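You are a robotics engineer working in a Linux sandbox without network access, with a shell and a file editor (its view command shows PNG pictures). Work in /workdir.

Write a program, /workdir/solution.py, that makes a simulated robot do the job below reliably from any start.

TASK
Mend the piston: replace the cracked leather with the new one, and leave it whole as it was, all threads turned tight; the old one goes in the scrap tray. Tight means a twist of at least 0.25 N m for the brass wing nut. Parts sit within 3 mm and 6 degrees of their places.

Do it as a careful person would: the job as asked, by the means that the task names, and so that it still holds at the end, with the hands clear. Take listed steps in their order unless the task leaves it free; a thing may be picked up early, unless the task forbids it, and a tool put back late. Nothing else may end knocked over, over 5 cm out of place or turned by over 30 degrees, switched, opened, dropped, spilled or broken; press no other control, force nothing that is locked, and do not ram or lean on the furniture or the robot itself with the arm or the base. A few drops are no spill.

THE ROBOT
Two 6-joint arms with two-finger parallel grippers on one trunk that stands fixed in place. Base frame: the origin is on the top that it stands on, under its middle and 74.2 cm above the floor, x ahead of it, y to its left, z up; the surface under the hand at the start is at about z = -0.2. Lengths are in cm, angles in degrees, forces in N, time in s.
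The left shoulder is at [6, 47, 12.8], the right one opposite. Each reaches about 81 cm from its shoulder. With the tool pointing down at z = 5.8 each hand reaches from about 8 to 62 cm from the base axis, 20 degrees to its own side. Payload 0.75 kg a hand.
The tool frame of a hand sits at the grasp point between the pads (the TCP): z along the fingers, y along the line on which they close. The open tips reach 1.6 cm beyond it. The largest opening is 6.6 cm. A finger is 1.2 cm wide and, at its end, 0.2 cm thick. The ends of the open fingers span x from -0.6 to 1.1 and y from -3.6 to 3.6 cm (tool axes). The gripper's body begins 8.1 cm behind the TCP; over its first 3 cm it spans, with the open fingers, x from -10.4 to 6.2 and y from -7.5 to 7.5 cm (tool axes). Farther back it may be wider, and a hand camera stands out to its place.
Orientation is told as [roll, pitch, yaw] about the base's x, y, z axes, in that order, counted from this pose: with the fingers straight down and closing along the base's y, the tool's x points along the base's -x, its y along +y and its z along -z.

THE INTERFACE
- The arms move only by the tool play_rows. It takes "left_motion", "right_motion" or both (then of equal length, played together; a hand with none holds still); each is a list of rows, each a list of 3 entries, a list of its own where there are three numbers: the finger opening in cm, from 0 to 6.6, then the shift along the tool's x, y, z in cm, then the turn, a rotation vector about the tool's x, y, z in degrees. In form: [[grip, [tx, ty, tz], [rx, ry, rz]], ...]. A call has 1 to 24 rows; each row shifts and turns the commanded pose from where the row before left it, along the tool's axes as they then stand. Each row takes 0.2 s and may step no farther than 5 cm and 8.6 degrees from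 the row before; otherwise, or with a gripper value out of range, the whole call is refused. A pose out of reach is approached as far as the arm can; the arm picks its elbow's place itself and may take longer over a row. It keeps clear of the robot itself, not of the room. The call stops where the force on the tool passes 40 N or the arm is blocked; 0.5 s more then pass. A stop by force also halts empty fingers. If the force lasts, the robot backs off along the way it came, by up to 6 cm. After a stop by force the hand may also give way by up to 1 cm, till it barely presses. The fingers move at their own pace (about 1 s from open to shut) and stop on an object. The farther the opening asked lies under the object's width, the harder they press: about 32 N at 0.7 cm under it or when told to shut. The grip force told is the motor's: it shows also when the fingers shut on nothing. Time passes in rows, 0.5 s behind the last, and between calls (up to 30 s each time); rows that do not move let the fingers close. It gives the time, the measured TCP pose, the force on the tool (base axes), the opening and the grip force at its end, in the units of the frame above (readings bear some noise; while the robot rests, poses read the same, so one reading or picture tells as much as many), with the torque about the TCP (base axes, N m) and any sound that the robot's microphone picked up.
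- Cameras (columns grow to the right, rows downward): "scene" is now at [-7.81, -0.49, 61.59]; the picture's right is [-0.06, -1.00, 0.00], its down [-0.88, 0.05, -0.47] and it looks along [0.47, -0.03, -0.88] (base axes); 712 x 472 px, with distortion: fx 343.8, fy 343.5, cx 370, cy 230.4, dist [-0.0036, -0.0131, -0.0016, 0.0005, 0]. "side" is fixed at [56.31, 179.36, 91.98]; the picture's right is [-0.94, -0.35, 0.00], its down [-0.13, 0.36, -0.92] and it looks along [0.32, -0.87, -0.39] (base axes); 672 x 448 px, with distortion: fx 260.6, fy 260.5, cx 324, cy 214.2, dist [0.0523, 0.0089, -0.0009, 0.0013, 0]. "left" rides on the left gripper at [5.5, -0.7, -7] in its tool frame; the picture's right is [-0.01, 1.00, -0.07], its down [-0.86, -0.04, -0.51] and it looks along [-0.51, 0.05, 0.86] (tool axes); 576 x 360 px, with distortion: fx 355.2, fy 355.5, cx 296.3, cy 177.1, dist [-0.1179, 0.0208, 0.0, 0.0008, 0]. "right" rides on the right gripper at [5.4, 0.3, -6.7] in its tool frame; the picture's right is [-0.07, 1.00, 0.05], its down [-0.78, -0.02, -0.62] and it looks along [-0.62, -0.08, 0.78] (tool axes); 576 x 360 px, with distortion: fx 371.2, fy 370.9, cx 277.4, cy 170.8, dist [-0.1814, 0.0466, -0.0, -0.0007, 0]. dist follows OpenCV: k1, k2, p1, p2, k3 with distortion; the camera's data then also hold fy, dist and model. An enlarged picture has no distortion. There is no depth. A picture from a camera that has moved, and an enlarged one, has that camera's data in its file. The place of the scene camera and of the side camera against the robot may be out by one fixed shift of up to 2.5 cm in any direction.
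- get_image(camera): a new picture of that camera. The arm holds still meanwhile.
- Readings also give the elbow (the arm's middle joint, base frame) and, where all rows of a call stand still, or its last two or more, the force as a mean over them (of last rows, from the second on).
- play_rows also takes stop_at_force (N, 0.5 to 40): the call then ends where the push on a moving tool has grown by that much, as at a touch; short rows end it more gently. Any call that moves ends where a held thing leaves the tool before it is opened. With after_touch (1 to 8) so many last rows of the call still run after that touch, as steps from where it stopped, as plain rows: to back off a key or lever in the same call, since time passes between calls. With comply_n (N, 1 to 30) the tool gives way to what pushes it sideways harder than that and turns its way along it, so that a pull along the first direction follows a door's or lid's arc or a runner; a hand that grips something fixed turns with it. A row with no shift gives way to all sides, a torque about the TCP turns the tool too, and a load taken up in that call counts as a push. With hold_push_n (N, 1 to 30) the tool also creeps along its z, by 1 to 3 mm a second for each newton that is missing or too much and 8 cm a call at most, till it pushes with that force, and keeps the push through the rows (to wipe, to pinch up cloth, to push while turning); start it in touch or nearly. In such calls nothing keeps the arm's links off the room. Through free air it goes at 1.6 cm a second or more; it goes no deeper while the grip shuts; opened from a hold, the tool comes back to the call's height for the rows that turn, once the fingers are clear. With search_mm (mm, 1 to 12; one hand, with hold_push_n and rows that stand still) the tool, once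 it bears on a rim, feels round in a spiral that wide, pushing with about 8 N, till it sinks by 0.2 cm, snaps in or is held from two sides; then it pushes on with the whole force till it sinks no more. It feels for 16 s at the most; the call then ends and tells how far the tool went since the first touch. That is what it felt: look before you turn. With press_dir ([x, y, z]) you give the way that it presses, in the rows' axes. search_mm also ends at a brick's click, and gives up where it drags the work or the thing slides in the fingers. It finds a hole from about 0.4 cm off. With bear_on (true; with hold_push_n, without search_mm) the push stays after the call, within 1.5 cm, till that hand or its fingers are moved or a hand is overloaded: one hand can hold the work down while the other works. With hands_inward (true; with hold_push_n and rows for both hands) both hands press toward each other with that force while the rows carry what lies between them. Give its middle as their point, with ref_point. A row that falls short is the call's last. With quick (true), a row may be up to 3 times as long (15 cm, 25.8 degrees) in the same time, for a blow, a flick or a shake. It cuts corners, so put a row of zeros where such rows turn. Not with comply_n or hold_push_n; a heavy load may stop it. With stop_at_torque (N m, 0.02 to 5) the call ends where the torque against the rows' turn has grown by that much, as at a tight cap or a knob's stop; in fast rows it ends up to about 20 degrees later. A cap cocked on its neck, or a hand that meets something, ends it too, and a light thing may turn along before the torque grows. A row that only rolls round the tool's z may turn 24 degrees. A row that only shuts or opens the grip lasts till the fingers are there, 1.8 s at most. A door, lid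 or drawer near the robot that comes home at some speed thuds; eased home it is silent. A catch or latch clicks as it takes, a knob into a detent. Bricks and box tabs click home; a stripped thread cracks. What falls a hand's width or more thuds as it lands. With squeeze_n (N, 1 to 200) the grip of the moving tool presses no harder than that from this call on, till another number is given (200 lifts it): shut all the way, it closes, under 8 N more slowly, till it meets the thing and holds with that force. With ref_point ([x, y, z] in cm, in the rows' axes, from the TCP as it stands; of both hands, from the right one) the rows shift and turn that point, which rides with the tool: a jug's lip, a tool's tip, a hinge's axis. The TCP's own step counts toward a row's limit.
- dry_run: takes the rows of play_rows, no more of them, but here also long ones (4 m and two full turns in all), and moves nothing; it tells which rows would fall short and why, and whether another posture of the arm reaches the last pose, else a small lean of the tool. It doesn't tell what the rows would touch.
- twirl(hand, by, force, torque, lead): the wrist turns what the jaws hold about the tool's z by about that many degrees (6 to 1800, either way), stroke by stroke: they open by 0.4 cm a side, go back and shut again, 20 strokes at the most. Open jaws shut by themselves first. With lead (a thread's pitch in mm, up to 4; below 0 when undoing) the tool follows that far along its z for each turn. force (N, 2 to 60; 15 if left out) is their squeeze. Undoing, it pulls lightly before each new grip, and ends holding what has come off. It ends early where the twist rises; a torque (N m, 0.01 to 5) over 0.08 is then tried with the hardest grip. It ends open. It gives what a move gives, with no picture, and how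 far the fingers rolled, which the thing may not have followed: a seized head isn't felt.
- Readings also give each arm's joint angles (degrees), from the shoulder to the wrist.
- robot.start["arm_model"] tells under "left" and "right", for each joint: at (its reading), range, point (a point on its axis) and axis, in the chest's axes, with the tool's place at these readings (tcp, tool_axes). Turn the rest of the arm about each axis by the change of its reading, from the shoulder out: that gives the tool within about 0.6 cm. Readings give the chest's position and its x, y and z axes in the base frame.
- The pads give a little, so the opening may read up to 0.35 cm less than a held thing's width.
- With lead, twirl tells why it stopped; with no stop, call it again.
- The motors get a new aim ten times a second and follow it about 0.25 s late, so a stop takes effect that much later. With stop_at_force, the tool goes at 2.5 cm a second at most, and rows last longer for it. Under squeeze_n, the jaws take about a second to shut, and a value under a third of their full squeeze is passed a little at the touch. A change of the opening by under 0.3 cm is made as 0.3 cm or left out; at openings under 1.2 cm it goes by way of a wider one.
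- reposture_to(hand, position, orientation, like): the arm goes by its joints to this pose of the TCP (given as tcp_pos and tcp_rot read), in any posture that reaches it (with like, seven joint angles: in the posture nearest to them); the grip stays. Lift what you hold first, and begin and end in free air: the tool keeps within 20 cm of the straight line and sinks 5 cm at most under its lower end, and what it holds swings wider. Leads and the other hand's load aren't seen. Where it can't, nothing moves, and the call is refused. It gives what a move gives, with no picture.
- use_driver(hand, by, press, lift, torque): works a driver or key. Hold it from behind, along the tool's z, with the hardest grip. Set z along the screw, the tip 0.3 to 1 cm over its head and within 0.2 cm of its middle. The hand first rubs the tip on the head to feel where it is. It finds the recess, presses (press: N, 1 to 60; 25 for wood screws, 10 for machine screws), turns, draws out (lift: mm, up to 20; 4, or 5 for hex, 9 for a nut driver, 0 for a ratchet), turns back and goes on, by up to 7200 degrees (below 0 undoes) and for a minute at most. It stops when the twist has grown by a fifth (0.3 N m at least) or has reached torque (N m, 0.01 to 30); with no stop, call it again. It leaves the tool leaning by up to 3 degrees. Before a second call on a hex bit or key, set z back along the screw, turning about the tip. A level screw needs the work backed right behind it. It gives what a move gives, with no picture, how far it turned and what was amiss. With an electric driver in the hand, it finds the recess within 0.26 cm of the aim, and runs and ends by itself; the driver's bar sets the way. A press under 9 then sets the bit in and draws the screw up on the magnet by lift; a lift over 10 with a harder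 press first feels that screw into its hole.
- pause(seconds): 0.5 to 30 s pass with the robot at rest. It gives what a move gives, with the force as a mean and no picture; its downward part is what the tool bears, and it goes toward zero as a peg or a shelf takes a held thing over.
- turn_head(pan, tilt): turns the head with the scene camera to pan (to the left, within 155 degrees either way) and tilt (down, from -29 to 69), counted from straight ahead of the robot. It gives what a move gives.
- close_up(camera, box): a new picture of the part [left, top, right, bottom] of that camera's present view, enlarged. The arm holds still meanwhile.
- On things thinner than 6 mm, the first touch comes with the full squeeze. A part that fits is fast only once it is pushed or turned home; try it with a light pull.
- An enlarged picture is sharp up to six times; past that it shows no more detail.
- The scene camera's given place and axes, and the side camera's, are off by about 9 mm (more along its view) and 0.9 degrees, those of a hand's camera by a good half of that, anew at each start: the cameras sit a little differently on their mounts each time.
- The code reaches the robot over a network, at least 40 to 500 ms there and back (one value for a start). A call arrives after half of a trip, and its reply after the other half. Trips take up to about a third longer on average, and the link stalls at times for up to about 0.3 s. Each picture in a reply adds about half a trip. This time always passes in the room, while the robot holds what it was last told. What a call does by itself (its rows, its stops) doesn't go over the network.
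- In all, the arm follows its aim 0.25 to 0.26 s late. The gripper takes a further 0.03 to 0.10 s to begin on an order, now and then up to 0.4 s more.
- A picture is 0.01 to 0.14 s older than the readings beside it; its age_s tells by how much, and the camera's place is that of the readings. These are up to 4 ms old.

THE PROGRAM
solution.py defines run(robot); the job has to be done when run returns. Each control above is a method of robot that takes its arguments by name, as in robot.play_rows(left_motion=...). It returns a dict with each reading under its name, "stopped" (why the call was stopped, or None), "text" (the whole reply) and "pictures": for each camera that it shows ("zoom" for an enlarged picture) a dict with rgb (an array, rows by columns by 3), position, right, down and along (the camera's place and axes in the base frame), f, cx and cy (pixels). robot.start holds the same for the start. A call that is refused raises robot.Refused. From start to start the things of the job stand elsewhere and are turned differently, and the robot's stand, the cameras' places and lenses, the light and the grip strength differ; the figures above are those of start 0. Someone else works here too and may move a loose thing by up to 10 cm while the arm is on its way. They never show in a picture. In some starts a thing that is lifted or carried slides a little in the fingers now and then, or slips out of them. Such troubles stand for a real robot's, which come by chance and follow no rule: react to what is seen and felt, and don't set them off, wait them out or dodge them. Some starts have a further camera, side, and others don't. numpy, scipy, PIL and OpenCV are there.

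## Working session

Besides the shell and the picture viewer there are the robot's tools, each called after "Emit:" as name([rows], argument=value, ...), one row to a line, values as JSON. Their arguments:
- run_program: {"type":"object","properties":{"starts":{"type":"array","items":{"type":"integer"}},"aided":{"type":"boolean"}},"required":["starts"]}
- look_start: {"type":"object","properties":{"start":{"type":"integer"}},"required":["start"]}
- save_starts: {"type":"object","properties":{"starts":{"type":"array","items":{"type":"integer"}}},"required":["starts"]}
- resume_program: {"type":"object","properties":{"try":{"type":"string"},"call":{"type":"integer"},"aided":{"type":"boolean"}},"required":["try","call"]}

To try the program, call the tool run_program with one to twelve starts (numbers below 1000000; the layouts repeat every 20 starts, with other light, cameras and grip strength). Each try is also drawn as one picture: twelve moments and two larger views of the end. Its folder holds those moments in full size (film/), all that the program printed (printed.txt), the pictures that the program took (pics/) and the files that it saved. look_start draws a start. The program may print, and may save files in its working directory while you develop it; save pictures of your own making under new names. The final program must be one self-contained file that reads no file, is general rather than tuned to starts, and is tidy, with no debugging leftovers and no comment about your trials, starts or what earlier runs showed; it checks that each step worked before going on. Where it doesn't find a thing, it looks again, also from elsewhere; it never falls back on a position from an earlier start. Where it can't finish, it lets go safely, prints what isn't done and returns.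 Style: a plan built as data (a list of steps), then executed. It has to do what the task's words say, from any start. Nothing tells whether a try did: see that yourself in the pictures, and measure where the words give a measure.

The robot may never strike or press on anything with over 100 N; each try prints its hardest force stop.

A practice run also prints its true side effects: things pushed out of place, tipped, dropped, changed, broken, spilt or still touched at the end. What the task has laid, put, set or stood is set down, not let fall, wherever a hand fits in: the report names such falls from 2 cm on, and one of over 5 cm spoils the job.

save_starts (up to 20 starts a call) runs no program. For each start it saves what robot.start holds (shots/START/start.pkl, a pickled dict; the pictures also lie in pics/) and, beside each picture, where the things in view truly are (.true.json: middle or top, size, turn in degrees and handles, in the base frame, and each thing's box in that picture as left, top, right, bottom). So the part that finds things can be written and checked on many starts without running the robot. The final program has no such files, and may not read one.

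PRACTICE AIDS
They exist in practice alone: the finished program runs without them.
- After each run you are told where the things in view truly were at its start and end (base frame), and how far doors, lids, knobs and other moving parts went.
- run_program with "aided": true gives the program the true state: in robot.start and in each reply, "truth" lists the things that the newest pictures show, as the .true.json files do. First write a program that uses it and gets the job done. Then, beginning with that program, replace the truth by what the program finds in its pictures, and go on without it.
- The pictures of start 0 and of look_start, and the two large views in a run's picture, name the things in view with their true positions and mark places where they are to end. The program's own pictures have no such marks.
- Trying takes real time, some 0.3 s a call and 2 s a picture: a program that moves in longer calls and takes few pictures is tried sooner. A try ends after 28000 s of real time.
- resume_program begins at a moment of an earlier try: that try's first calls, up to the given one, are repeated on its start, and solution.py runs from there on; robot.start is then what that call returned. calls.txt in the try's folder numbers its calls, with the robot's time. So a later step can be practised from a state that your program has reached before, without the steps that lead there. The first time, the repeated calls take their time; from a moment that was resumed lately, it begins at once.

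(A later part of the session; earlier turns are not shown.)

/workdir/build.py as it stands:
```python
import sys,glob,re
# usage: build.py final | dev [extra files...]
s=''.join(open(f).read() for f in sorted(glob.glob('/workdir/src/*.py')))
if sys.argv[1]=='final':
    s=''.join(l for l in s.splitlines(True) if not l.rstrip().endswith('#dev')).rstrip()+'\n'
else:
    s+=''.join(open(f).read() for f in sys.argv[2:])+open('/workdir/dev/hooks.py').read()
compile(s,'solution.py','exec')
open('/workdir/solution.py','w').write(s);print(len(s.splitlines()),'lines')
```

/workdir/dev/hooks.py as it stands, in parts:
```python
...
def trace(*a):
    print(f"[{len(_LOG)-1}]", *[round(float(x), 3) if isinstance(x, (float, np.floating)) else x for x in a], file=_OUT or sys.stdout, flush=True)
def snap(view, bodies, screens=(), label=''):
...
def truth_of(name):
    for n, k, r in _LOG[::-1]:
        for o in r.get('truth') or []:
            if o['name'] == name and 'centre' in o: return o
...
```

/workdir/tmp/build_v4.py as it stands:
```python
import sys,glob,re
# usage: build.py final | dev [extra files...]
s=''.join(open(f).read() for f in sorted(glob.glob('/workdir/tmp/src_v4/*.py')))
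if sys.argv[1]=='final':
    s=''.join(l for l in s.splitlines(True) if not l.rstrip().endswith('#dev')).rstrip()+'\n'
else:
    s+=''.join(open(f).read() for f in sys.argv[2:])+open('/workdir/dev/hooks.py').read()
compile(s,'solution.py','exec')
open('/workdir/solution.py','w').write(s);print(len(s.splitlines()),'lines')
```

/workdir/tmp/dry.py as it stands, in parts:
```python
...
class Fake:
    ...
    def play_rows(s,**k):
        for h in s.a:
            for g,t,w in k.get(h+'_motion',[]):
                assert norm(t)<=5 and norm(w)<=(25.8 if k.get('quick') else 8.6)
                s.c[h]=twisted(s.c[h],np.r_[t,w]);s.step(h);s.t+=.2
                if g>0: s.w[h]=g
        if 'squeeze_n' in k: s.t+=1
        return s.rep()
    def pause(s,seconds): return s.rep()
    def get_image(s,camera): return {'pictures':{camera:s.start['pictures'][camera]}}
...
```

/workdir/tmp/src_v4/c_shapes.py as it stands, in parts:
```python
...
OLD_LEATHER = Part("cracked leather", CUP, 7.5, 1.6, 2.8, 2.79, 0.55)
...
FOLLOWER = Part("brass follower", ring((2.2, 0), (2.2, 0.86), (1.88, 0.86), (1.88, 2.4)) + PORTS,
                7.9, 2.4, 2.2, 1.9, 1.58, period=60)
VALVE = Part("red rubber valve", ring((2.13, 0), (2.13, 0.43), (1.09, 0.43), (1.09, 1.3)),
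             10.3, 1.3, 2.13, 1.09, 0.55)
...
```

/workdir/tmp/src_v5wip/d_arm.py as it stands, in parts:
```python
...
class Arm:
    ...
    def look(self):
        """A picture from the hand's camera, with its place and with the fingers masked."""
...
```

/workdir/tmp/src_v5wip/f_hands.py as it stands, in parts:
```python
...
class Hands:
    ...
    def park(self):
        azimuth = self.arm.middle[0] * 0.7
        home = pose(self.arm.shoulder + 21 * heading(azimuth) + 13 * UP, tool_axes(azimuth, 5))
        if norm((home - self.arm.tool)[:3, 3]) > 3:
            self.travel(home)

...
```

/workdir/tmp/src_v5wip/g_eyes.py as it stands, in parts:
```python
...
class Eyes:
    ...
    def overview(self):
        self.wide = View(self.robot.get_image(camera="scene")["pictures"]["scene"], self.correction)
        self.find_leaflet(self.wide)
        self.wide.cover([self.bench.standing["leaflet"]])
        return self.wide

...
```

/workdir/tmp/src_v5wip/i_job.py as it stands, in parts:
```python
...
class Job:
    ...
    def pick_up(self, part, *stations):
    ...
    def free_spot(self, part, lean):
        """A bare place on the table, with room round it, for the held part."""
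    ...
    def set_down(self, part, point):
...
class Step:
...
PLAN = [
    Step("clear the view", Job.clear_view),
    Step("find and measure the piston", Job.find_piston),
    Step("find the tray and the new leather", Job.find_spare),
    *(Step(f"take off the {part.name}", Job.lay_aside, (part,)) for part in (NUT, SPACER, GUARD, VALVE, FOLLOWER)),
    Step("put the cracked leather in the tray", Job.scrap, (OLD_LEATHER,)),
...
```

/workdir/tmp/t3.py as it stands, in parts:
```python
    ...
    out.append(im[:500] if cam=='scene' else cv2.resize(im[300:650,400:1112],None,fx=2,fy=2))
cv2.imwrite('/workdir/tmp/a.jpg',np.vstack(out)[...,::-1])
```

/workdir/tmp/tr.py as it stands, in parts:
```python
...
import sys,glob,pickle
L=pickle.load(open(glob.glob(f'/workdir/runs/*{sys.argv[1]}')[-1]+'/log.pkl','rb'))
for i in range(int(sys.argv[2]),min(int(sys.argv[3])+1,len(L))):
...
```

View /workdir/runs/024_start52/film.png

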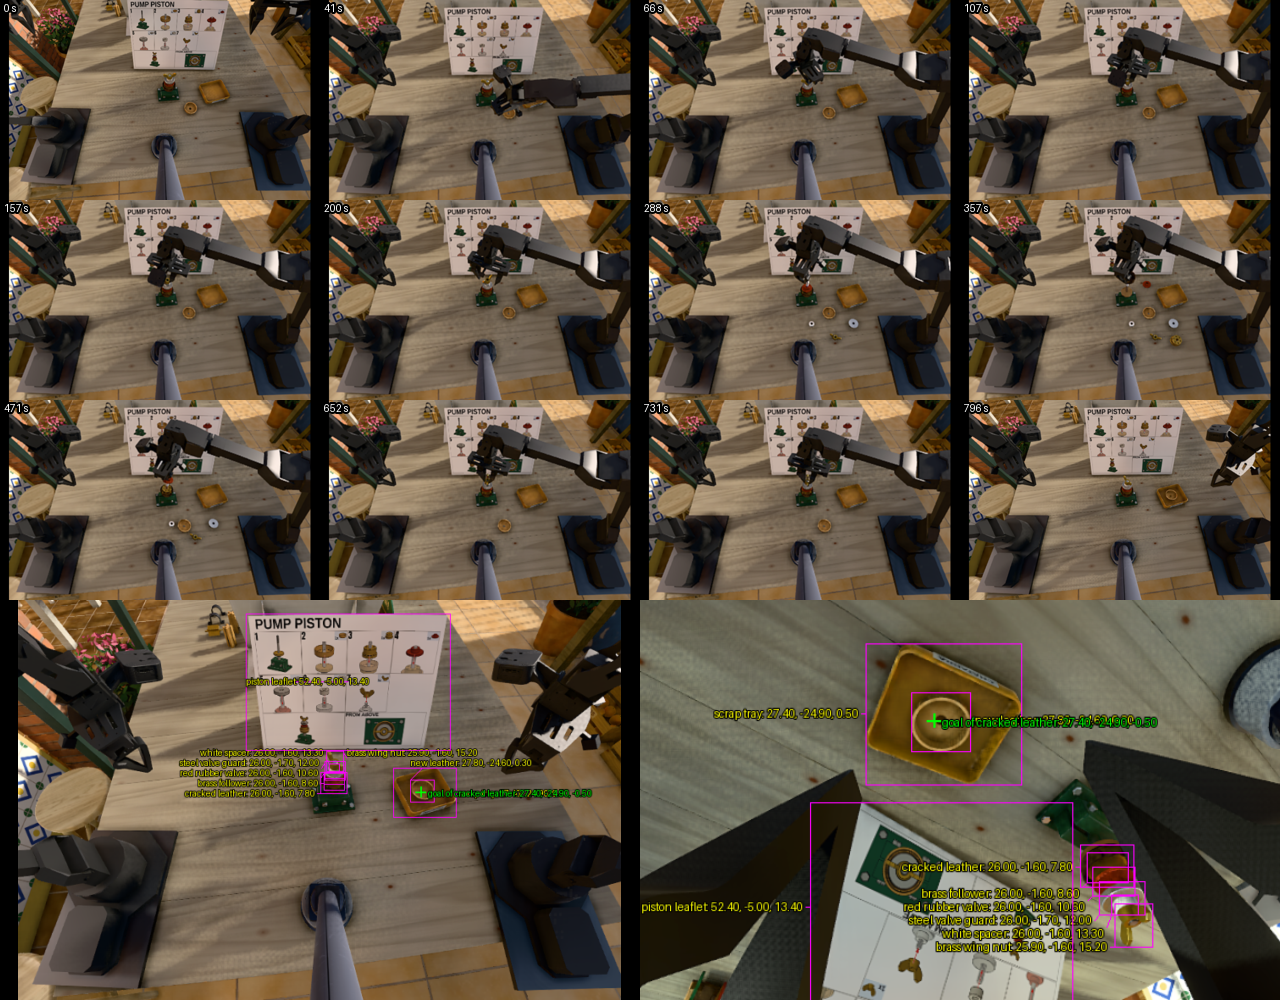

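```bash
cd /workdir && ls runs/024_start52 runs/024_start52/pics | head -150 | tr '\n' ' '; head -5 runs/024_start52/calls.txt; diff tmp/src_v3/c_shapes.py tmp/src_v4/c_shapes.py; python tmp/build_v4.py dev
```

```text
runs/024_start52: calls.txt film film.png pics printed.txt solution.py  runs/024_start52/pics: 000_left.json 000_left.png 000_right.json 000_right.png 000_scene.json 000_scene.png 000_side.json 000_side.png 001_left.json 001_left.png 004_right.json 004_right.png 009_scene.json 009_scene.png 010_zoom.json 010_zoom.png 014_left.json 014_left.png 016_left.json 016_left.png 019_left.json 019_left.png 021_left.json 021_left.png 026_right.json 026_right.png 029_right.json 029_right.png 031_right.json 031_right.png 034_zoom.json 034_zoom.png 035_scene.json 035_scene.png 036_zoom.json 036_zoom.png 039_right.json 039_right.png 049_right.json 049_right.png 058_right.json 058_right.png 066_right.json 066_right.png 072_right.json 072_right.png 079_right.json 079_right.png 085_right.json 085_right.png 092_right.json 092_right.png 098_right.json 098_right.png 105_right.json 105_right.png 113_right.json 113_right.png 120_right.json 120_right.png 128_right.json 128_right.png 135_right.json 135_right.png 142_right.json 142_right.png 147_right.json 147_right.png 150_right.json 150_right.png 156_right.json 156_right.png 161_right.json 161_right.png 163_right.json 163_right.png 169_right.json 169_right.png 173_right.json 173_right.png 177_right.json 177_right.png 184_right.json 184_right.png 188_right.json 188_right.png 190_right.json 190_right.png 196_right.json 196_right.png 202_right.json 202_right.png 205_right.json 205_right.png 212_right.json 212_right.png 216_right.json 216_right.png 218_scene.json 218_scene.png 219_zoom.json 219_zoom.png 221_right.json 221_right.png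 225_scene.json 225_scene.png 226_zoom.json 226_zoom.png 227_zoom.json 227_zoom.png 228_zoom.json 228_zoom.png 229_zoom.json 229_zoom.png 230_zoom.json 230_zoom.png 231_zoom.json 231_zoom.png 232_zoom.json 232_zoom.png 234_right.json 234_right.png 241_right.json 241_right.png 249_right.json 249_right.png 252_right.json 252_right.png 258_right.json 258_right.png 267_right.json 267_right.png 269_right.json 269_right.png 274_right.json 274_right.png 278_right.json 278_right.png 288_right.json 288_right.png 290_right.json 1 0.1 s get_image
2 1.3 s reposture_to
3 4.5 s play_rows
4 4.7 s get_image
5 5.8 s reposture_to
63c63
<                 7.9, 2.4, 2.2, 1.9, 1.7, period=60)
---
>                 7.9, 2.4, 2.2, 1.9, 1.58, period=60)
65c65
<              10.3, 1.3, 2.13, 1.09, 0.6)
---
>              10.3, 1.3, 2.13, 1.09, 0.55)
67,68c67,68
<              11.6, 1.4, 2.09, 2.09, 0.65)
< SPACER = Part("white spacer", ring((1.14, 0), (1.14, 1.1)), 13.0, 1.1, 1.14, 1.14, 0.35)
---
>              11.6, 1.4, 2.09, 2.09, 0.55)
> SPACER = Part("white spacer", ring((1.14, 0), (1.14, 1.1)), 13.0, 1.1, 1.14, 1.14, 0.28)
106c106
<                           grid((-10.4, -5), (-2.3, 2.3), (-9, -13)),
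---
>                           grid((-10.8, -5), (-2.3, 2.3), (-9, -12, -15)),
1756 lines
```

```bash
cd /workdir && cat > tmp/pm.py <<'E'
import sys,glob,cv2,numpy as np,os
# pm.py RUN cols width calls...
d=sorted(glob.glob('/workdir/runs/*'+sys.argv[1]))[-1]; cols=int(sys.argv[2]); w=int(sys.argv[3]); ims=[]
for a in sys.argv[4:]:
    lo,hi=(map(int,a.split('-')) if '-' in a else (int(a),)*2)
    for f in sorted(glob.glob(d+'/pics/*.png')):
        n=os.path.basename(f)
        if lo<=int(n[:3])<=hi:
            im=cv2.resize(cv2.imread(f),(w,w*5//8),interpolation=cv2.INTER_AREA)
            im=cv2.LUT(im,(255*(np.arange(256)/255.)**0.7).astype(np.uint8))
            cv2.putText(im,n[:-4],(4,18),0,0.6,(0,255,255),2); ims.append(im)
while len(ims)%cols: ims.append(ims[0]*0)
cv2.imwrite('/workdir/tmp/a.jpg',np.vstack([np.hstack(ims[i:i+cols]) for i in range(0,len(ims),cols)]),[1,88])
E
python tmp/pm.py 024_start52 4 400 188-226 232-241; sed -n 186,245p runs/024_start52/calls.txt | tr '\n' ';'
```

```text
186 375.7 s play_rows;187 375.8 s get_image;188 377.0 s play_rows;189 378.0 s play_rows;190 381.2 s play_rows;191 381.3 s get_image;192 382.4 s close_up;193 382.9 s close_up;194 383.2 s close_up;195 383.8 s close_up;196 384.2 s close_up;197 384.6 s close_up;198 384.9 s close_up;199 388.5 s play_rows;200 388.6 s get_image;201 390.4 s play_rows;202 391.2 s play_rows;203 392.8 s play_rows;204 394.3 s play_rows;205 395.9 s play_rows;206 400.2 s play_rows;207 400.3 s get_image;208 401.4 s play_rows;209 404.0 s play_rows;210 405.8 s play_rows;211 410.4 s play_rows;212 411.7 s play_rows;213 414.0 s play_rows;214 414.1 s get_image;215 420.7 s play_rows;216 421.7 s play_rows;217 421.8 s get_image;218 424.0 s play_rows;219 426.1 s play_rows;220 427.7 s play_rows;221 432.3 s play_rows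;222 432.4 s get_image;223 433.6 s play_rows;224 434.4 s play_rows;225 437.0 s play_rows;226 438.4 s play_rows;227 443.2 s play_rows;228 444.7 s play_rows;229 446.9 s play_rows;230 447.0 s get_image;231 451.7 s play_rows;232 451.9 s get_image;233 454.1 s play_rows;234 458.6 s play_rows;235 460.3 s play_rows;236 463.6 s play_rows;237 463.8 s get_image;238 465.0 s play_rows;239 467.4 s play_rows;240 468.9 s play_rows;241 469.0 s get_image;242 470.1 s play_rows;243 470.9 s play_rows;244 471.9 s play_rows;245 474.3 s play_rows;
```

View /workdir/tmp/a.jpg

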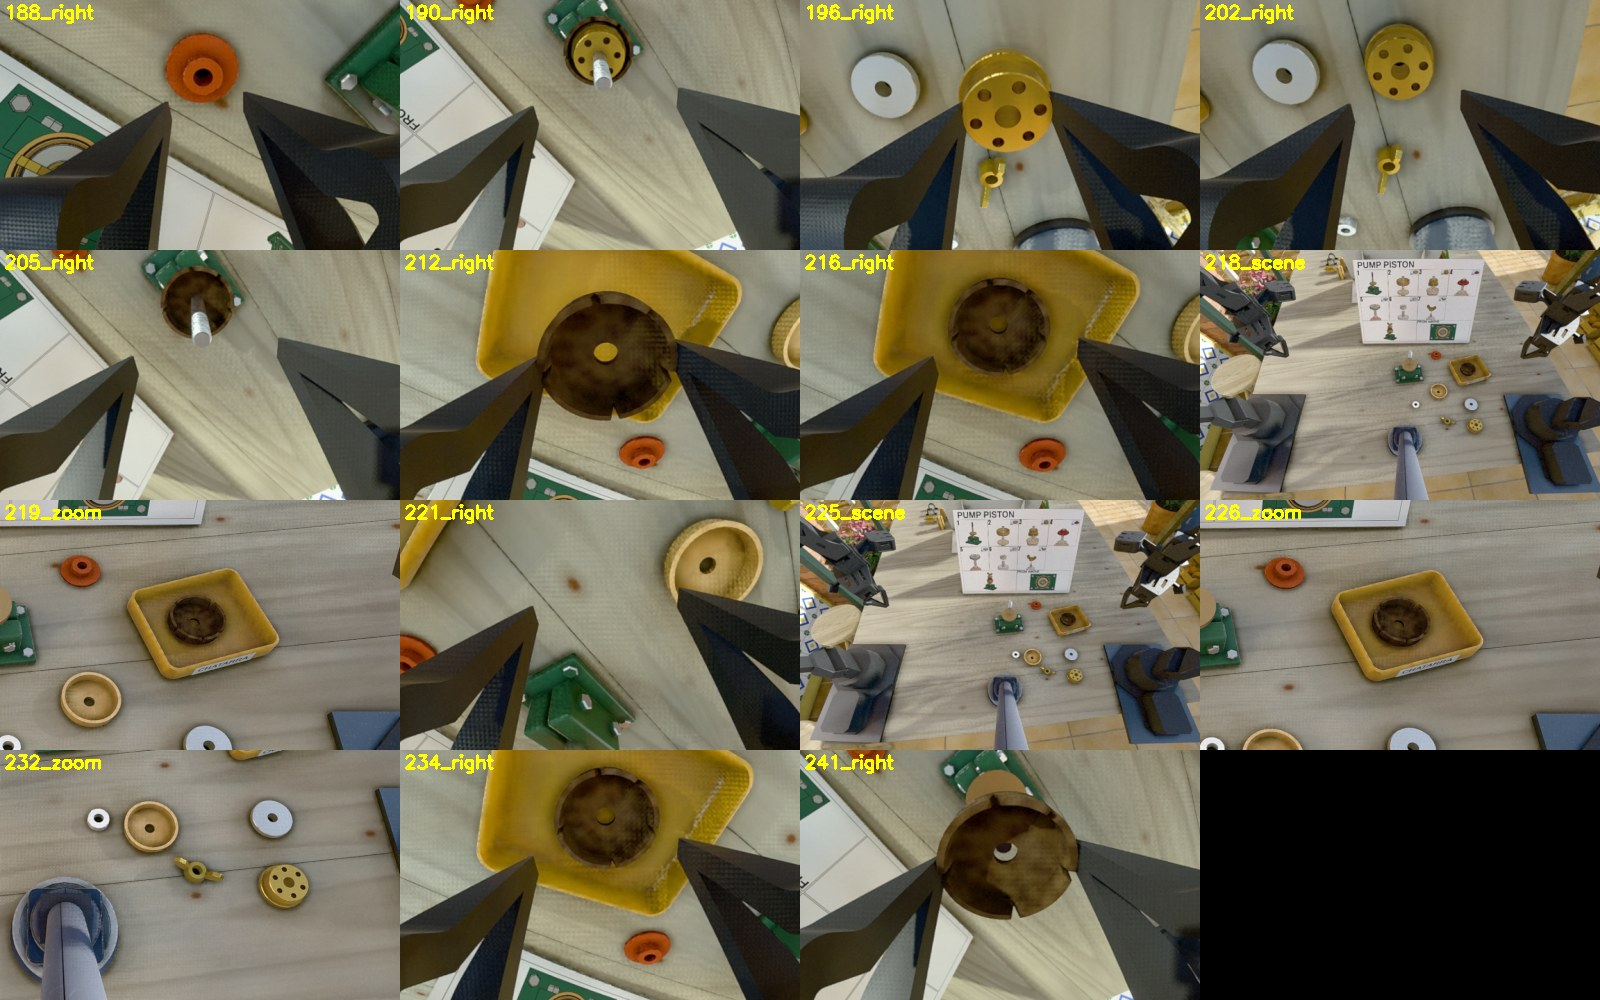

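```bash
cd /workdir && ls runs/024_start43/pics/*.png | tail -75 | xargs -n1 basename | tr '\n' ' '; echo; ls runs/024_start47/pics/*.png | tail -75 | xargs -n1 basename | tr '\n' ' '; for r in 016 019 021; do grep -h "gripped brass follower" runs/${r}_*/out.txt | awk 'NR%1==0' | cut -c1-90; done | sed 's/.*follower//' | awk '{printf "%s |", $0}' | sed 's/  */ /g' | fold -w 200
```

```text
000_right.png 000_scene.png 000_side.png 001_left.png 005_right.png 010_scene.png 011_zoom.png 014_right.png 016_right.png 019_right.png 024_left.png 027_left.png 030_left.png 032_zoom.png 033_scene.png 034_zoom.png 035_zoom.png 038_left.png 046_left.png 054_left.png 062_left.png 070_left.png 076_left.png 083_left.png 089_left.png 095_left.png 101_left.png 108_left.png 116_left.png 121_left.png 124_left.png 130_left.png 134_left.png 137_left.png 143_left.png 147_left.png 149_left.png 155_left.png 160_left.png 162_left.png 168_left.png 173_left.png 177_right.png 191_scene.png 192_zoom.png 193_zoom.png 194_zoom.png 195_zoom.png 196_zoom.png 197_zoom.png 199_right.png 210_scene.png 211_zoom.png 212_zoom.png 213_zoom.png 214_zoom.png 215_zoom.png 216_zoom.png 218_right.png 228_scene.png 229_zoom.png 230_zoom.png 231_zoom.png 232_zoom.png 233_zoom.png 234_zoom.png 236_right.png 250_scene.png 251_zoom.png 252_zoom.png 253_zoom.png 254_zoom.png 255_zoom.png 256_zoom.png 258_right.png 
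001_left.png 004_right.png 009_scene.png 010_zoom.png 013_right.png 015_right.png 018_right.png 023_left.png 025_left.png 028_left.png 030_zoom.png 031_scene.png 032_zoom.png 035_left.png 042_left.png 051_left.png 059_left.png 065_left.png 072_left.png 078_left.png 084_left.png 091_left.png 097_left.png 104_left.png 114_left.png 122_left.png 129_left.png 136_left.png 144_left.png 149_left.png 151_left.png 158_left.png 163_left.png 165_left.png 171_left.png 175_left.png 178_left.png 184_left.png 190_left.png 192_left.png 198_left.png 202_left.png 207_right.png 218_scene.png 219_zoom.png 220_zoom.png 221_zoom.png 222_zoom.png 223_zoom.png 224_zoom.png 226_right.png 235_scene.png 236_zoom.png 237_zoom.png 238_zoom.png 239_zoom.png 240_zoom.png 241_zoom.png 243_right.png 254_scene.png 255_zoom.png 256_zoom.png 257_zoom.png 258_zoom.png 259_zoom.png 260_zoom.png 262_right.png 271_scene.png 272_zoom.png 273_zoom.png 274_zoom.png 275_zoom.png 276_zoom.png 277_zoom.png 279_right.png  1.811 [0.03 0.07 1.55] 18.9 | 1.811 [-0.01 -0. 1.64] 19.5 | 1.888 [0.01 0.01 1.78] 16.1 | 1.874 [ 0.03 -0.01 1.79] 16.0 | 1.825 [-0.02 0.02 1.52] 19.1 | 1.803 [0.08 0.02 1.51] 19.7 | 1.898 [ 0.03 -0.
06 1.74] 19.8 | 1.887 [-0.02 0.08 1.72] 19.2 | 1.804 [ 0.02 -0.04 1.73] 17.6 | 1.804 [ 0.06 -0.02 1.72] 19.5 | 1.895 [0.04 0.01 1.65] 16.3 | 1.895 [ 0.08 -0.03 1.61] 16.8 | 1.908 [ 0.05 -0.04 1.78] 19
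.6 | 1.908 [ 0.04 -0.07 1.81] 19.2 | 1.88 [0.04 0.03 1.51] 18.8 | 1.864 [0.05 0.02 1.62] 16.7 | 1.88 [0. 0.01 1.91] 19.0 | 1.88 [-0. -0.15 1.85] 19.0 | 1.863 [ 0.03 -0. 1.63] 19.6 | 1.801 [-0.01 -0.01
 1.7 ] 20.3 | 1.847 [-0.04 0.03 1.76] 19.8 | 1.823 [-0.08 0.07 1.73] 18.0 | 1.895 [0.09 0. 1.59] 17.7 | 1.885 [ 0.12 -0.05 1.72] 18.2 | 1.871 [0.04 0.03 1.87] 20.4 | 1.857 [-0.02 0.08 1.75] 20.3 | 1.8
86 [-0.04 0.07 1.49] 17.7 | 1.886 [-0.01 0.09 1.53] 19.3 | 1.885 [-0.01 0.04 1.56] 19.4 | 1.885 [-0.08 0.01 1.57] 19.3 | 1.893 [0.03 0.02 1.68] 18.7 | 1.893 [-0.03 -0.01 1.72] 19.2 | 1.873 [ 0.01 -0.0
4 1.48] 18.8 | 1.873 [-0. -0.01 1.59] 18.8 | 1.911 [-0. -0.01 1.6 ] 17.9 | 1.911 [0.03 0.03 1.56] 19.6 | 1.88 [0.03 0.04 1.71] 18.6 | 1.88 [ 0.01 -0. 1.84] 17.8 | 1.908 [ 0.06 -0.03 1.63] 19.3 | 1.908
 [ 0.01 -0.03 1.53] 18.9 | 1.919 [-0.08 0.05 1.86] 16.1 | 1.924 [-0.04 0.05 1.62] 16.1 | 1.901 [ 0.07 -0.12 1.67] 19.8 | 1.901 [-0.01 -0.1 1.87] 19.5 | 1.882 [ 0.05 -0.04 1.84] 19.6 | 1.877 [-0.09 -0.
08 1.84] 19.9 | 1.807 [ 0.04 -0.07 1.81] 18.8 | 1.807 [-0.01 0.1 1.72] 19.4 | 1.871 [ 0.01 -0.06 1.81] 19.1 | 1.871 [-0.05 0.12 1.75] 19.2 | 1.884 [ 0.08 -0.01 1.77] 17.2 | 1.884 [-0.04 -0. 1.71] 17.3
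 | 1.885 [-0.04 0.03 1.84] 19.2 | 1.838 [-0.01 0.03 1.75] 19.6 | 1.819 [-0.01 -0.01 1.8 ] 17.6 | 1.893 [-0.01 -0. 1.53] 18.7 | 1.893 [-0.1 0.03 1.64] 18.7 | 1.901 [0.02 0.01 1.54] 18.2 | 1.901 [ 0.03 
-0.05 1.63] 18.0 | 1.816 [0.07 0.14 2.05] 18.3 | 1.868 [-0.04 -0.01 1.75] 20.2 |
```

```bash
cd /workdir && python tmp/pm.py 024_start43 3 520 162-177 && cp tmp/a.jpg tmp/b.jpg && python tmp/pm.py 024_start47 3 520 192-207 && python -c "
import cv2,numpy as np
a=cv2.imread('tmp/a.jpg');b=cv2.imread('tmp/b.jpg');h=325
cv2.imwrite('tmp/a.jpg',np.vstack([b[:h],a[:h],np.hstack([b[h:,:520],a[h:,:1040]])]))"
```

```text
(no output)
```

View /workdir/tmp/a.jpg

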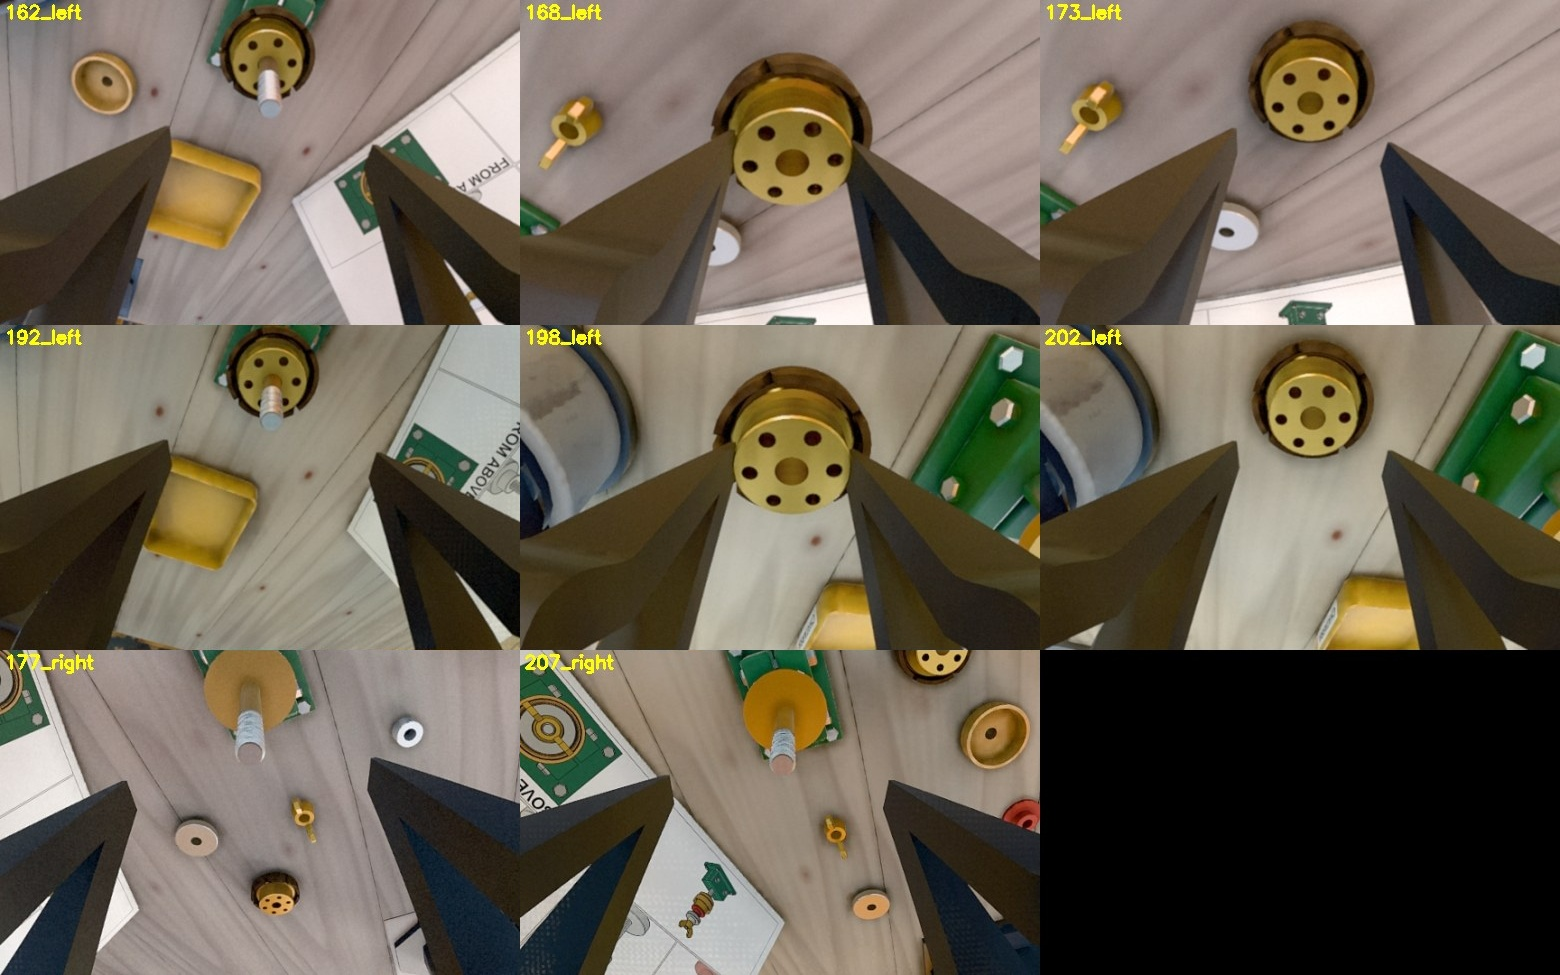

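```bash
cd /workdir && cat > dev/x_cling.py <<'E'

def _x(self, part):
    bench,hands=self.bench,self.hands
    hands.park(); self.eyes.overview()
    for p in (OLD_LEATHER,FOLLOWER): trace("TRUTH",truth_of(p.name))
    for k in range(2):
        self.pick_up(FOLLOWER)
        snap(hands.arm.look(),[])
        for p in (OLD_LEATHER,FOLLOWER): trace("TRUTH",truth_of(p.name))
        self.set_down(FOLLOWER,self.free_spot(FOLLOWER))
    raise SystemExit
PLAN[8]=Step("x",_x,(VALVE,))
E
python tmp/build_v4.py dev dev/x_cling.py
```

```text
1768 lines
```

Emit:
run_program(starts=[43,47], aided=true)

```text
start 43: the program ran to its end; ended at 374 s after 169 calls; force stops 0; side effects: none; picture: runs/025_start43/film.png
truly, at the start (base frame, cm): new leather middle [9.0, -9.3, 0.7], turned -129.0 degrees; brass follower middle [20.5, 0.6, 8.8], turned -92.0 degrees; red rubber valve middle [20.5, 0.6, 10.6], turned -92.0 degrees; steel valve guard middle [20.5, 0.6, 11.9], turned -92.0 degrees; white spacer middle [20.5, 0.6, 13.1], turned -92.0 degrees; brass wing nut middle [20.5, 0.6, 14.9], turned -92.0 degrees; cracked leather middle [20.5, 0.6, 8.0], turned -92.0 degrees; scrap tray top [20.8, -19.2, 0.3], turned -91.0 degrees; scrap tray middle [20.8, -19.2, 1.4], turned -91.0 degrees; piston leaflet middle [46.2, -0.8, 12.3], turned -110.0 degrees
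truly, at the end (base frame, cm): new leather middle [9.0, -9.3, 0.7], turned -129.0 degrees; brass follower middle [25.9, 23.6, 1.1], turned -68.0 degrees; red rubber valve middle [9.4, 19.1, 0.5], turned -102.0 degrees; steel valve guard middle [30.3, 13.0, 0.6], turned -73.0 degrees; white spacer middle [9.4, 10.1, 0.5], turned -104.0 degrees; brass wing nut middle [20.0, 14.5, 1.1], turned -89.0 degrees; cracked leather middle [20.5, 0.6, 8.0], turned -92.0 degrees; scrap tray top [20.8, -19.2, 0.3], turned -91.0 degrees; scrap tray middle [20.8, -19.2, 1.4], turned -91.0 degrees; piston leaflet middle [46.2, -0.8, 12.3], turned -110.0 degrees

start 47: the program ran to its end; ended at 369 s after 196 calls; force stops 0; side effects: none; picture: runs/025_start47/film.png
truly, at the start (base frame, cm): new leather middle [8.9, 11.0, 0.0], turned -85.0 degrees; brass follower middle [24.1, 3.1, 7.8], turned -92.0 degrees; red rubber valve middle [24.1, 3.1, 9.6], turned -92.0 degrees; steel valve guard middle [24.1, 3.1, 10.8], turned -92.0 degrees; white spacer middle [24.1, 3.1, 12.0], turned -92.0 degrees; brass wing nut middle [24.1, 3.1, 13.7], turned -92.0 degrees; cracked leather middle [24.1, 3.1, 7.1], turned -92.0 degrees; scrap tray top [23.9, -17.0, -0.4], turned -89.0 degrees; piston leaflet middle [45.5, 9.8, 11.9], turned -77.0 degrees; scrap tray middle [23.9, -17.0, 0.6], turned -89.0 degrees
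truly, at the end (base frame, cm): new leather middle [8.9, 11.0, 0.0], turned -85.0 degrees; brass follower middle [25.0, 32.8, 0.3], turned -62.0 degrees; red rubber valve middle [13.2, 2.9, -0.2], turned -106.0 degrees; steel valve guard middle [10.1, 22.2, -0.1], turned -106.0 degrees; white spacer middle [23.6, 25.2, -0.3], turned -76.0 degrees; brass wing nut middle [19.1, 16.2, 0.4], turned -90.0 degrees; cracked leather middle [24.1, 3.1, 7.1], turned -92.0 degrees; scrap tray top [23.9, -17.0, -0.4], turned -89.0 degrees; scrap tray middle [23.9, -17.0, 0.6], turned -89.0 degrees; piston leaflet middle [45.5, 9.8, 11.9], turned -77.0 degrees
```

```bash
cd /workdir && python - <<'E'
import glob,os
for r,p in (('024_start43',162),('024_start47',192)):
    pics=[os.path.basename(f) for f in sorted(glob.glob(f'runs/{r}/pics/*.png')) if not os.path.basename(f).startswith('000')]
    calls=[l.split() for l in open(f'runs/{r}/calls.txt')]
    pc=[c for c in calls if c[3] in('get_image','close_up')]
    k=[i for i,n in enumerate(pics) if int(n[:3])==p][0]
    n=int(pc[k][0]); print(r,len(pics),len(pc),[' '.join(c[:2]+c[3:]) for c in calls[n-2:n+13]])
E
grep -h "gripped brass fol\|hold.*" runs/025_start4*/out.txt | tail -22 | cut -c1-170; cat tmp/resume.py
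```

```text
024_start43 72 72 ['130 298.6 play_rows', '131 298.9 get_image', '132 302.2 play_rows', '133 304.5 play_rows', '134 310.1 play_rows', '135 314.9 play_rows', '136 315.2 get_image', '137 318.8 play_rows', '138 324.8 play_rows', '139 326.7 play_rows', '140 327.0 get_image', '141 330.2 play_rows', '142 331.2 reposture_to', '143 335.3 play_rows', '144 335.6 get_image']
024_start47 75 75 ['158 309.7 play_rows', '159 309.8 get_image', '160 312.5 play_rows', '161 314.7 play_rows', '162 319.8 play_rows', '163 323.3 play_rows', '164 323.4 get_image', '165 326.5 play_rows', '166 327.7 play_rows', '167 329.3 play_rows', '168 329.3 get_image', '169 333.8 play_rows', '170 334.6 reposture_to', '171 338.6 play_rows', '172 338.6 get_image']
[93]   hold 0.69 [-0.03 -0.03 -0.04  0.32 -0.39 -0.18] 0.999 tips in part [0.22 0.11 0.4 ] tilt 0.556 1 1
[104]   hold 0.752 [ 0.02  0.03 -0.03  0.15  1.91 -0.  ] 0.999 tips in part [-0.07 -0.03  0.39] tilt 2.159 0 1
[115]   hold 0.666 [ 0.06  0.04 -0.13  0.3   0.82  0.  ] 0.999 tips in part [-0.05 -0.04  0.55] tilt 0.897 0 1
[126]   hold 0.752 [-0.06  0.02 -0.05 -0.25  2.26  0.37] 0.998 tips in part [ 0.01 -0.02  0.49] tilt 2.235 0 1
[134]   gripped brass follower 1.895 [-0.03 -0.07  1.54] 18.1
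[137]   hold 0.707 [-0.06 -0.03 -0.19  0.53 -0.37 -0.2 ] 0.999 tips in part [0.03 0.03 1.73] tilt 0.896 0 1
[147]   gripped brass follower 1.895 [-0.03  0.02  1.51] 18.1
[151]   hold 0.716 [ 0.08  0.02 -0.    0.1  -0.72 -0.13] 0.999 tips in part [-0.09 -0.01  1.52] tilt 0.856 1 1
[160]   gripped brass follower 1.895 [0.03 0.02 1.56] 18.1
[164]   hold 0.71 [ 0.05  0.   -0.   -0.07 -0.37  0.12] 0.999 tips in part [-0.01  0.02  1.56] tilt 0.46 1 1
[114]   hold 0.641 [-0.    0.01 -0.01  0.41  1.09  0.29] 0.999 tips in part [0.18 0.06 0.3 ] tilt 1.139 1 1
[126]   hold 0.724 [ 0.09  0.01 -0.1   0.17  1.15  0.  ] 0.999 tips in part [-0.16 -0.01  0.25] tilt 1.198 0 1
[137]   hold 0.735 [ 0.09  0.01 -0.08  0.17  1.05 -0.  ] 0.999 tips in part [-0.14 -0.01  0.46] tilt 1.069 0 1
[153]   hold 0.712 [ 0.04  0.01 -0.06 -0.16  2.18  0.24] 1.001 tips in part [-0.14 -0.01  0.49] tilt 2.376 0 1
[161]   gripped brass follower 1.881 [-0.03 -0.01  1.56] 19.5
[164]   hold 0.715 [-0.06 -0.01 -0.11  0.77 -0.75 -0.29] 0.999 tips in part [0.05 0.02 1.66] tilt 1.395 0 1
[174]   gripped brass follower 1.876 [-0.06 -0.04  1.56] 17.9
[178]   hold 0.719 [ 0.    0.01 -0.02  0.32 -1.5  -0.17] 0.999 tips in part [-0.03 -0.01  1.58] tilt 1.589 1 1
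[187]   gripped brass follower 1.876 [-0.09 -0.07  1.58] 19.4
[191]   hold 0.711 [ 0.05  0.04 -0.02  0.74 -1.47  0.01] 0.999 tips in part [-0.1  -0.05  1.6 ] tilt 1.741 1 1
# resume.py RUN STEP : writes dev/resume.py
import sys,glob,base64
run=glob.glob(f'/workdir/runs/*{sys.argv[1]}')[-1]
open('/workdir/dev/resume.py','w').write(f"_RESUME=({sys.argv[2]},{base64.b64encode(open(f'{run}/state_{sys.argv[2]}.pkl','rb').read())!r})\n")
print([l for l in open(run+'/out.txt') if f'STEP {sys.argv[2]} ' in l])
```

```bash
cd /workdir && cat > solution.py <<'E'
import numpy as np
def tr(r):
    print({k:r[k] for k in('clock','left_tcp_pos','left_tcp_rot','left_force','left_width','left_grasp_force','stopped') if k in r})
    for o in r.get('truth') or []:
        if o['name'] in('cracked leather','brass follower'): print('   ',{k:v for k,v in o.items() if k not in('box','size')})
def run(robot):
    tr(robot.start)
    tr(robot.get_image(camera='left'))
    tr(robot.close_up(camera='left',box=[200,40,480,240]))
    for i in range(3):
        tr(robot.play_rows(left_motion=[[0,[0,0,-0.4],[0,0,0]]]*3))
        tr(robot.get_image(camera='left'))
E
```

```text
(no output)
```

Emit:
resume_program(try="024_start43", call=133, aided=true)

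```text
start 43: the program ran to its end; ended at 312 s after 8 calls; force stops 0; side effects: pp follower is still touched; picture: runs/026_start43/film.png
truly, at the start (base frame, cm): new leather middle [9.0, -9.3, 0.7], turned -129.0 degrees; brass follower middle [20.5, 0.6, 8.8], turned -92.0 degrees; red rubber valve middle [20.5, 0.6, 10.6], turned -92.0 degrees; steel valve guard middle [20.5, 0.6, 11.9], turned -92.0 degrees; white spacer middle [20.5, 0.6, 13.1], turned -92.0 degrees; brass wing nut middle [20.5, 0.6, 14.9], turned -92.0 degrees; cracked leather middle [20.5, 0.6, 8.0], turned -92.0 degrees; scrap tray top [20.8, -19.2, 0.3], turned -91.0 degrees; scrap tray middle [20.8, -19.2, 1.4], turned -91.0 degrees; piston leaflet middle [46.2, -0.8, 12.3], turned -110.0 degrees
truly, at the end (base frame, cm): new leather middle [9.0, -9.3, 0.7], turned -129.0 degrees; brass follower middle [20.5, 0.7, 11.1], turned -92.0 degrees; red rubber valve middle [10.9, 19.0, 0.5], turned -99.0 degrees; steel valve guard middle [31.6, 12.9, 0.6], turned -72.0 degrees; white spacer middle [10.7, 10.1, 0.5], turned -101.0 degrees; brass wing nut middle [21.3, 14.5, 1.1], turned -88.0 degrees; cracked leather middle [20.5, 0.7, 10.3], turned -92.0 degrees; scrap tray top [20.8, -19.2, 0.3], turned -91.0 degrees; scrap tray middle [20.8, -19.2, 1.4], turned -91.0 degrees; piston leaflet middle [46.2, -0.8, 12.3], turned -110.0 degrees
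 0.6, 8.0], 'yaw': -92.0, 'tilt': 0, 'foot_top_z': [7.2, 8.8]}
{'stopped': None}
    {'name': 'brass follower', 'centre': [20.5, 0.6, 8.8], 'yaw': -92.0, 'tilt': 0, 'foot_top_z': [7.6, 10.0]}
    {'name': 'cracked leather', 'centre': [20.5, 0.6, 8.0], 'yaw': -92.0, 'tilt': 0, 'foot_top_z': [7.2, 8.8]}
{'stopped': None}
    {'name': 'brass follower', 'centre': [20.5, 0.6, 8.8], 'yaw': -92.0, 'tilt': 0, 'foot_top_z': [7.6, 10.0]}
    {'name': 'cracked leather', 'centre': [20.5, 0.6, 8.0], 'yaw': -92.0, 'tilt': 0, 'foot_top_z': [7.2, 8.8]}
{'clock': 306.9, 'left_tcp_pos': [20.45, 0.41, 10.89], 'left_tcp_rot': [-1.1, 0.2, -73.7], 'left_force': [0.5, -0.3, -6.2], 'left_width': 3.68, 'left_grasp_force': 18.2, 'stopped': None}
    {'name': 'brass follower', 'centre': [20.5, 0.7, 9.1], 'yaw': -92.0, 'tilt': 0, 'foot_top_z': [8.0, 10.3]}
    {'name': 'cracked leather', 'centre': [20.5, 0.7, 8.4], 'yaw': -92.0, 'tilt': 0, 'foot_top_z': [7.6, 9.1]}
{'stopped': None}
    {'name': 'brass follower', 'centre': [20.5, 0.7, 9.1], 'yaw': -92.0, 'tilt': 0, 'foot_top_z': [8.0, 10.3]}
    {'name': 'cracked leather', 'centre': [20.5, 0.7, 8.4], 'yaw': -92.0, 'tilt': 0, 'foot_top_z': [7.6, 9.1]}
{'clock': 308.9, 'left_tcp_pos': [20.46, 0.4, 11.74], 'left_tcp_rot': [-1.1, 0.6, -73.8], 'left_force': [0.7, -1.5, -5.9], 'left_width': 3.68, 'left_grasp_force': 17.2, 'stopped': None}
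    {'name': 'brass follower', 'centre': [20.5, 0.7, 10.0], 'yaw': -92.0, 'tilt': 0, 'foot_top_z': [8.8, 11.2]}
    {'name': 'cracked leather', 'centre': [20.5, 0.7, 9.2], 'yaw': -92.0, 'tilt': 0, 'foot_top_z': [8.4, 10.0]}
{'stopped': None}
    {'name': 'brass follower', 'centre': [20.5, 0.7, 10.1], 'yaw': -92.0, 'tilt': 0, 'foot_top_z': [9.0, 11.3]}
    {'name': 'cracked leather', 'centre': [20.5, 0.7, 9.4], 'yaw': -92.0, 'tilt': 0, 'foot_top_z': [8.6, 10.1]}
{'clock': 310.8, 'left_tcp_pos': [20.46, 0.39, 12.88], 'left_tcp_rot': [-1.1, 1.0, -73.8], 'left_force': [1.5, -0.4, -5.0], 'left_width': 3.68, 'left_grasp_force': 17.6, 'stopped': None}
    {'name': 'brass follower', 'centre': [20.5, 0.7, 11.1], 'yaw': -92.0, 'tilt': 0, 'foot_top_z': [9.9, 12.3]}
    {'name': 'cracked leather', 'centre': [20.5, 0.7, 10.3], 'yaw': -92.0, 'tilt': 0, 'foot_top_z': [9.5, 11.1]}
{'stopped': None}
    {'name': 'brass follower', 'centre': [20.5, 0.7, 11.1], 'yaw': -92.0, 'tilt': 0, 'foot_top_z': [10.0, 12.3]}
    {'name': 'cracked leather', 'centre': [20.5, 0.7, 10.3], 'yaw': -92.0, 'tilt': 0, 'foot_top_z': [9.6, 11.1]}
```

```bash
cd /workdir && head -3 runs/026_start43/printed.txt; ls runs/026_start43/pics/*.png | xargs -n1 basename | tr '\n' ' '; python tmp/pm.py 026_start43 2 700 1-2; cat > solution.py <<'E'
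import numpy as np
def tr(r):
    print([r[k] for k in('clock','left_tcp_pos','left_force','left_width','stopped') if k in r],[(o['name'][:5],o['centre'],o['yaw']) for o in r.get('truth') or [] if o['name'] in('cracked leather','brass follower')])
def run(robot):
    tr(robot.start)
    tr(robot.play_rows(left_motion=[[5,[0,0,0],[0,0,0]]]))
    tr(robot.play_rows(left_motion=[[5,[0,0,-0.4],[0,0,0]]]*3))
    tr(robot.play_rows(left_motion=[[0,[0,0,0],[0,0,0]]]))
    for i in range(3):
        tr(robot.play_rows(left_motion=[[0,[0,0,-0.4],[0,0,0]]]*3))
    tr(robot.play_rows(left_motion=[[0,[0,0,0],[0,0,20]]]*2+[[0,[0,0,0],[0,0,-20]]]*2))
    tr(robot.pause(seconds=20))
E
```

```text
{'clock': 304.5, 'left_tcp_pos': [20.52, 0.35, 10.51], 'left_tcp_rot': [-1.1, -0.2, -73.7], 'left_force': [3.1, -5.8, 6.8], 'left_width': 3.68, 'left_grasp_force': 18.1, 'stopped': None}
    {'name': 'brass follower', 'centre': [20.5, 0.6, 8.8], 'yaw': -92.0, 'tilt': 0, 'foot_top_z': [7.6, 10.0]}
    {'name': 'cracked leather', 'centre': [20.5, 0.6, 8.0], 'yaw': -92.0, 'tilt': 0, 'foot_top_z': [7.2, 8.8]}
167_left.png 168_zoom.png 171_left.png 173_left.png 175_left.png Traceback (most recent call last):
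  File "/workdir/tmp/pm.py", line 13, in <module>
    cv2.imwrite('/workdir/tmp/a.jpg',np.vstack([np.hstack(ims[i:i+cols]) for i in range(0,len(ims),cols)]),[1,88])
                                     ~~~~~~~~~^^^^^^^^^^^^^^^^^^^^^^^^^^^^^^^^^^^^^^^^^^^^^^^^^^^^^^^^^^^^
    return _nx.concatenate(arrs, 0, dtype=dtype, casting=casting)
           ~~~~~~~~~~~~~~~^^^^^^^^^^^^^^^^^^^^^^^^^^^^^^^^^^^^^^^
ValueError: need at least one array to concatenate
```

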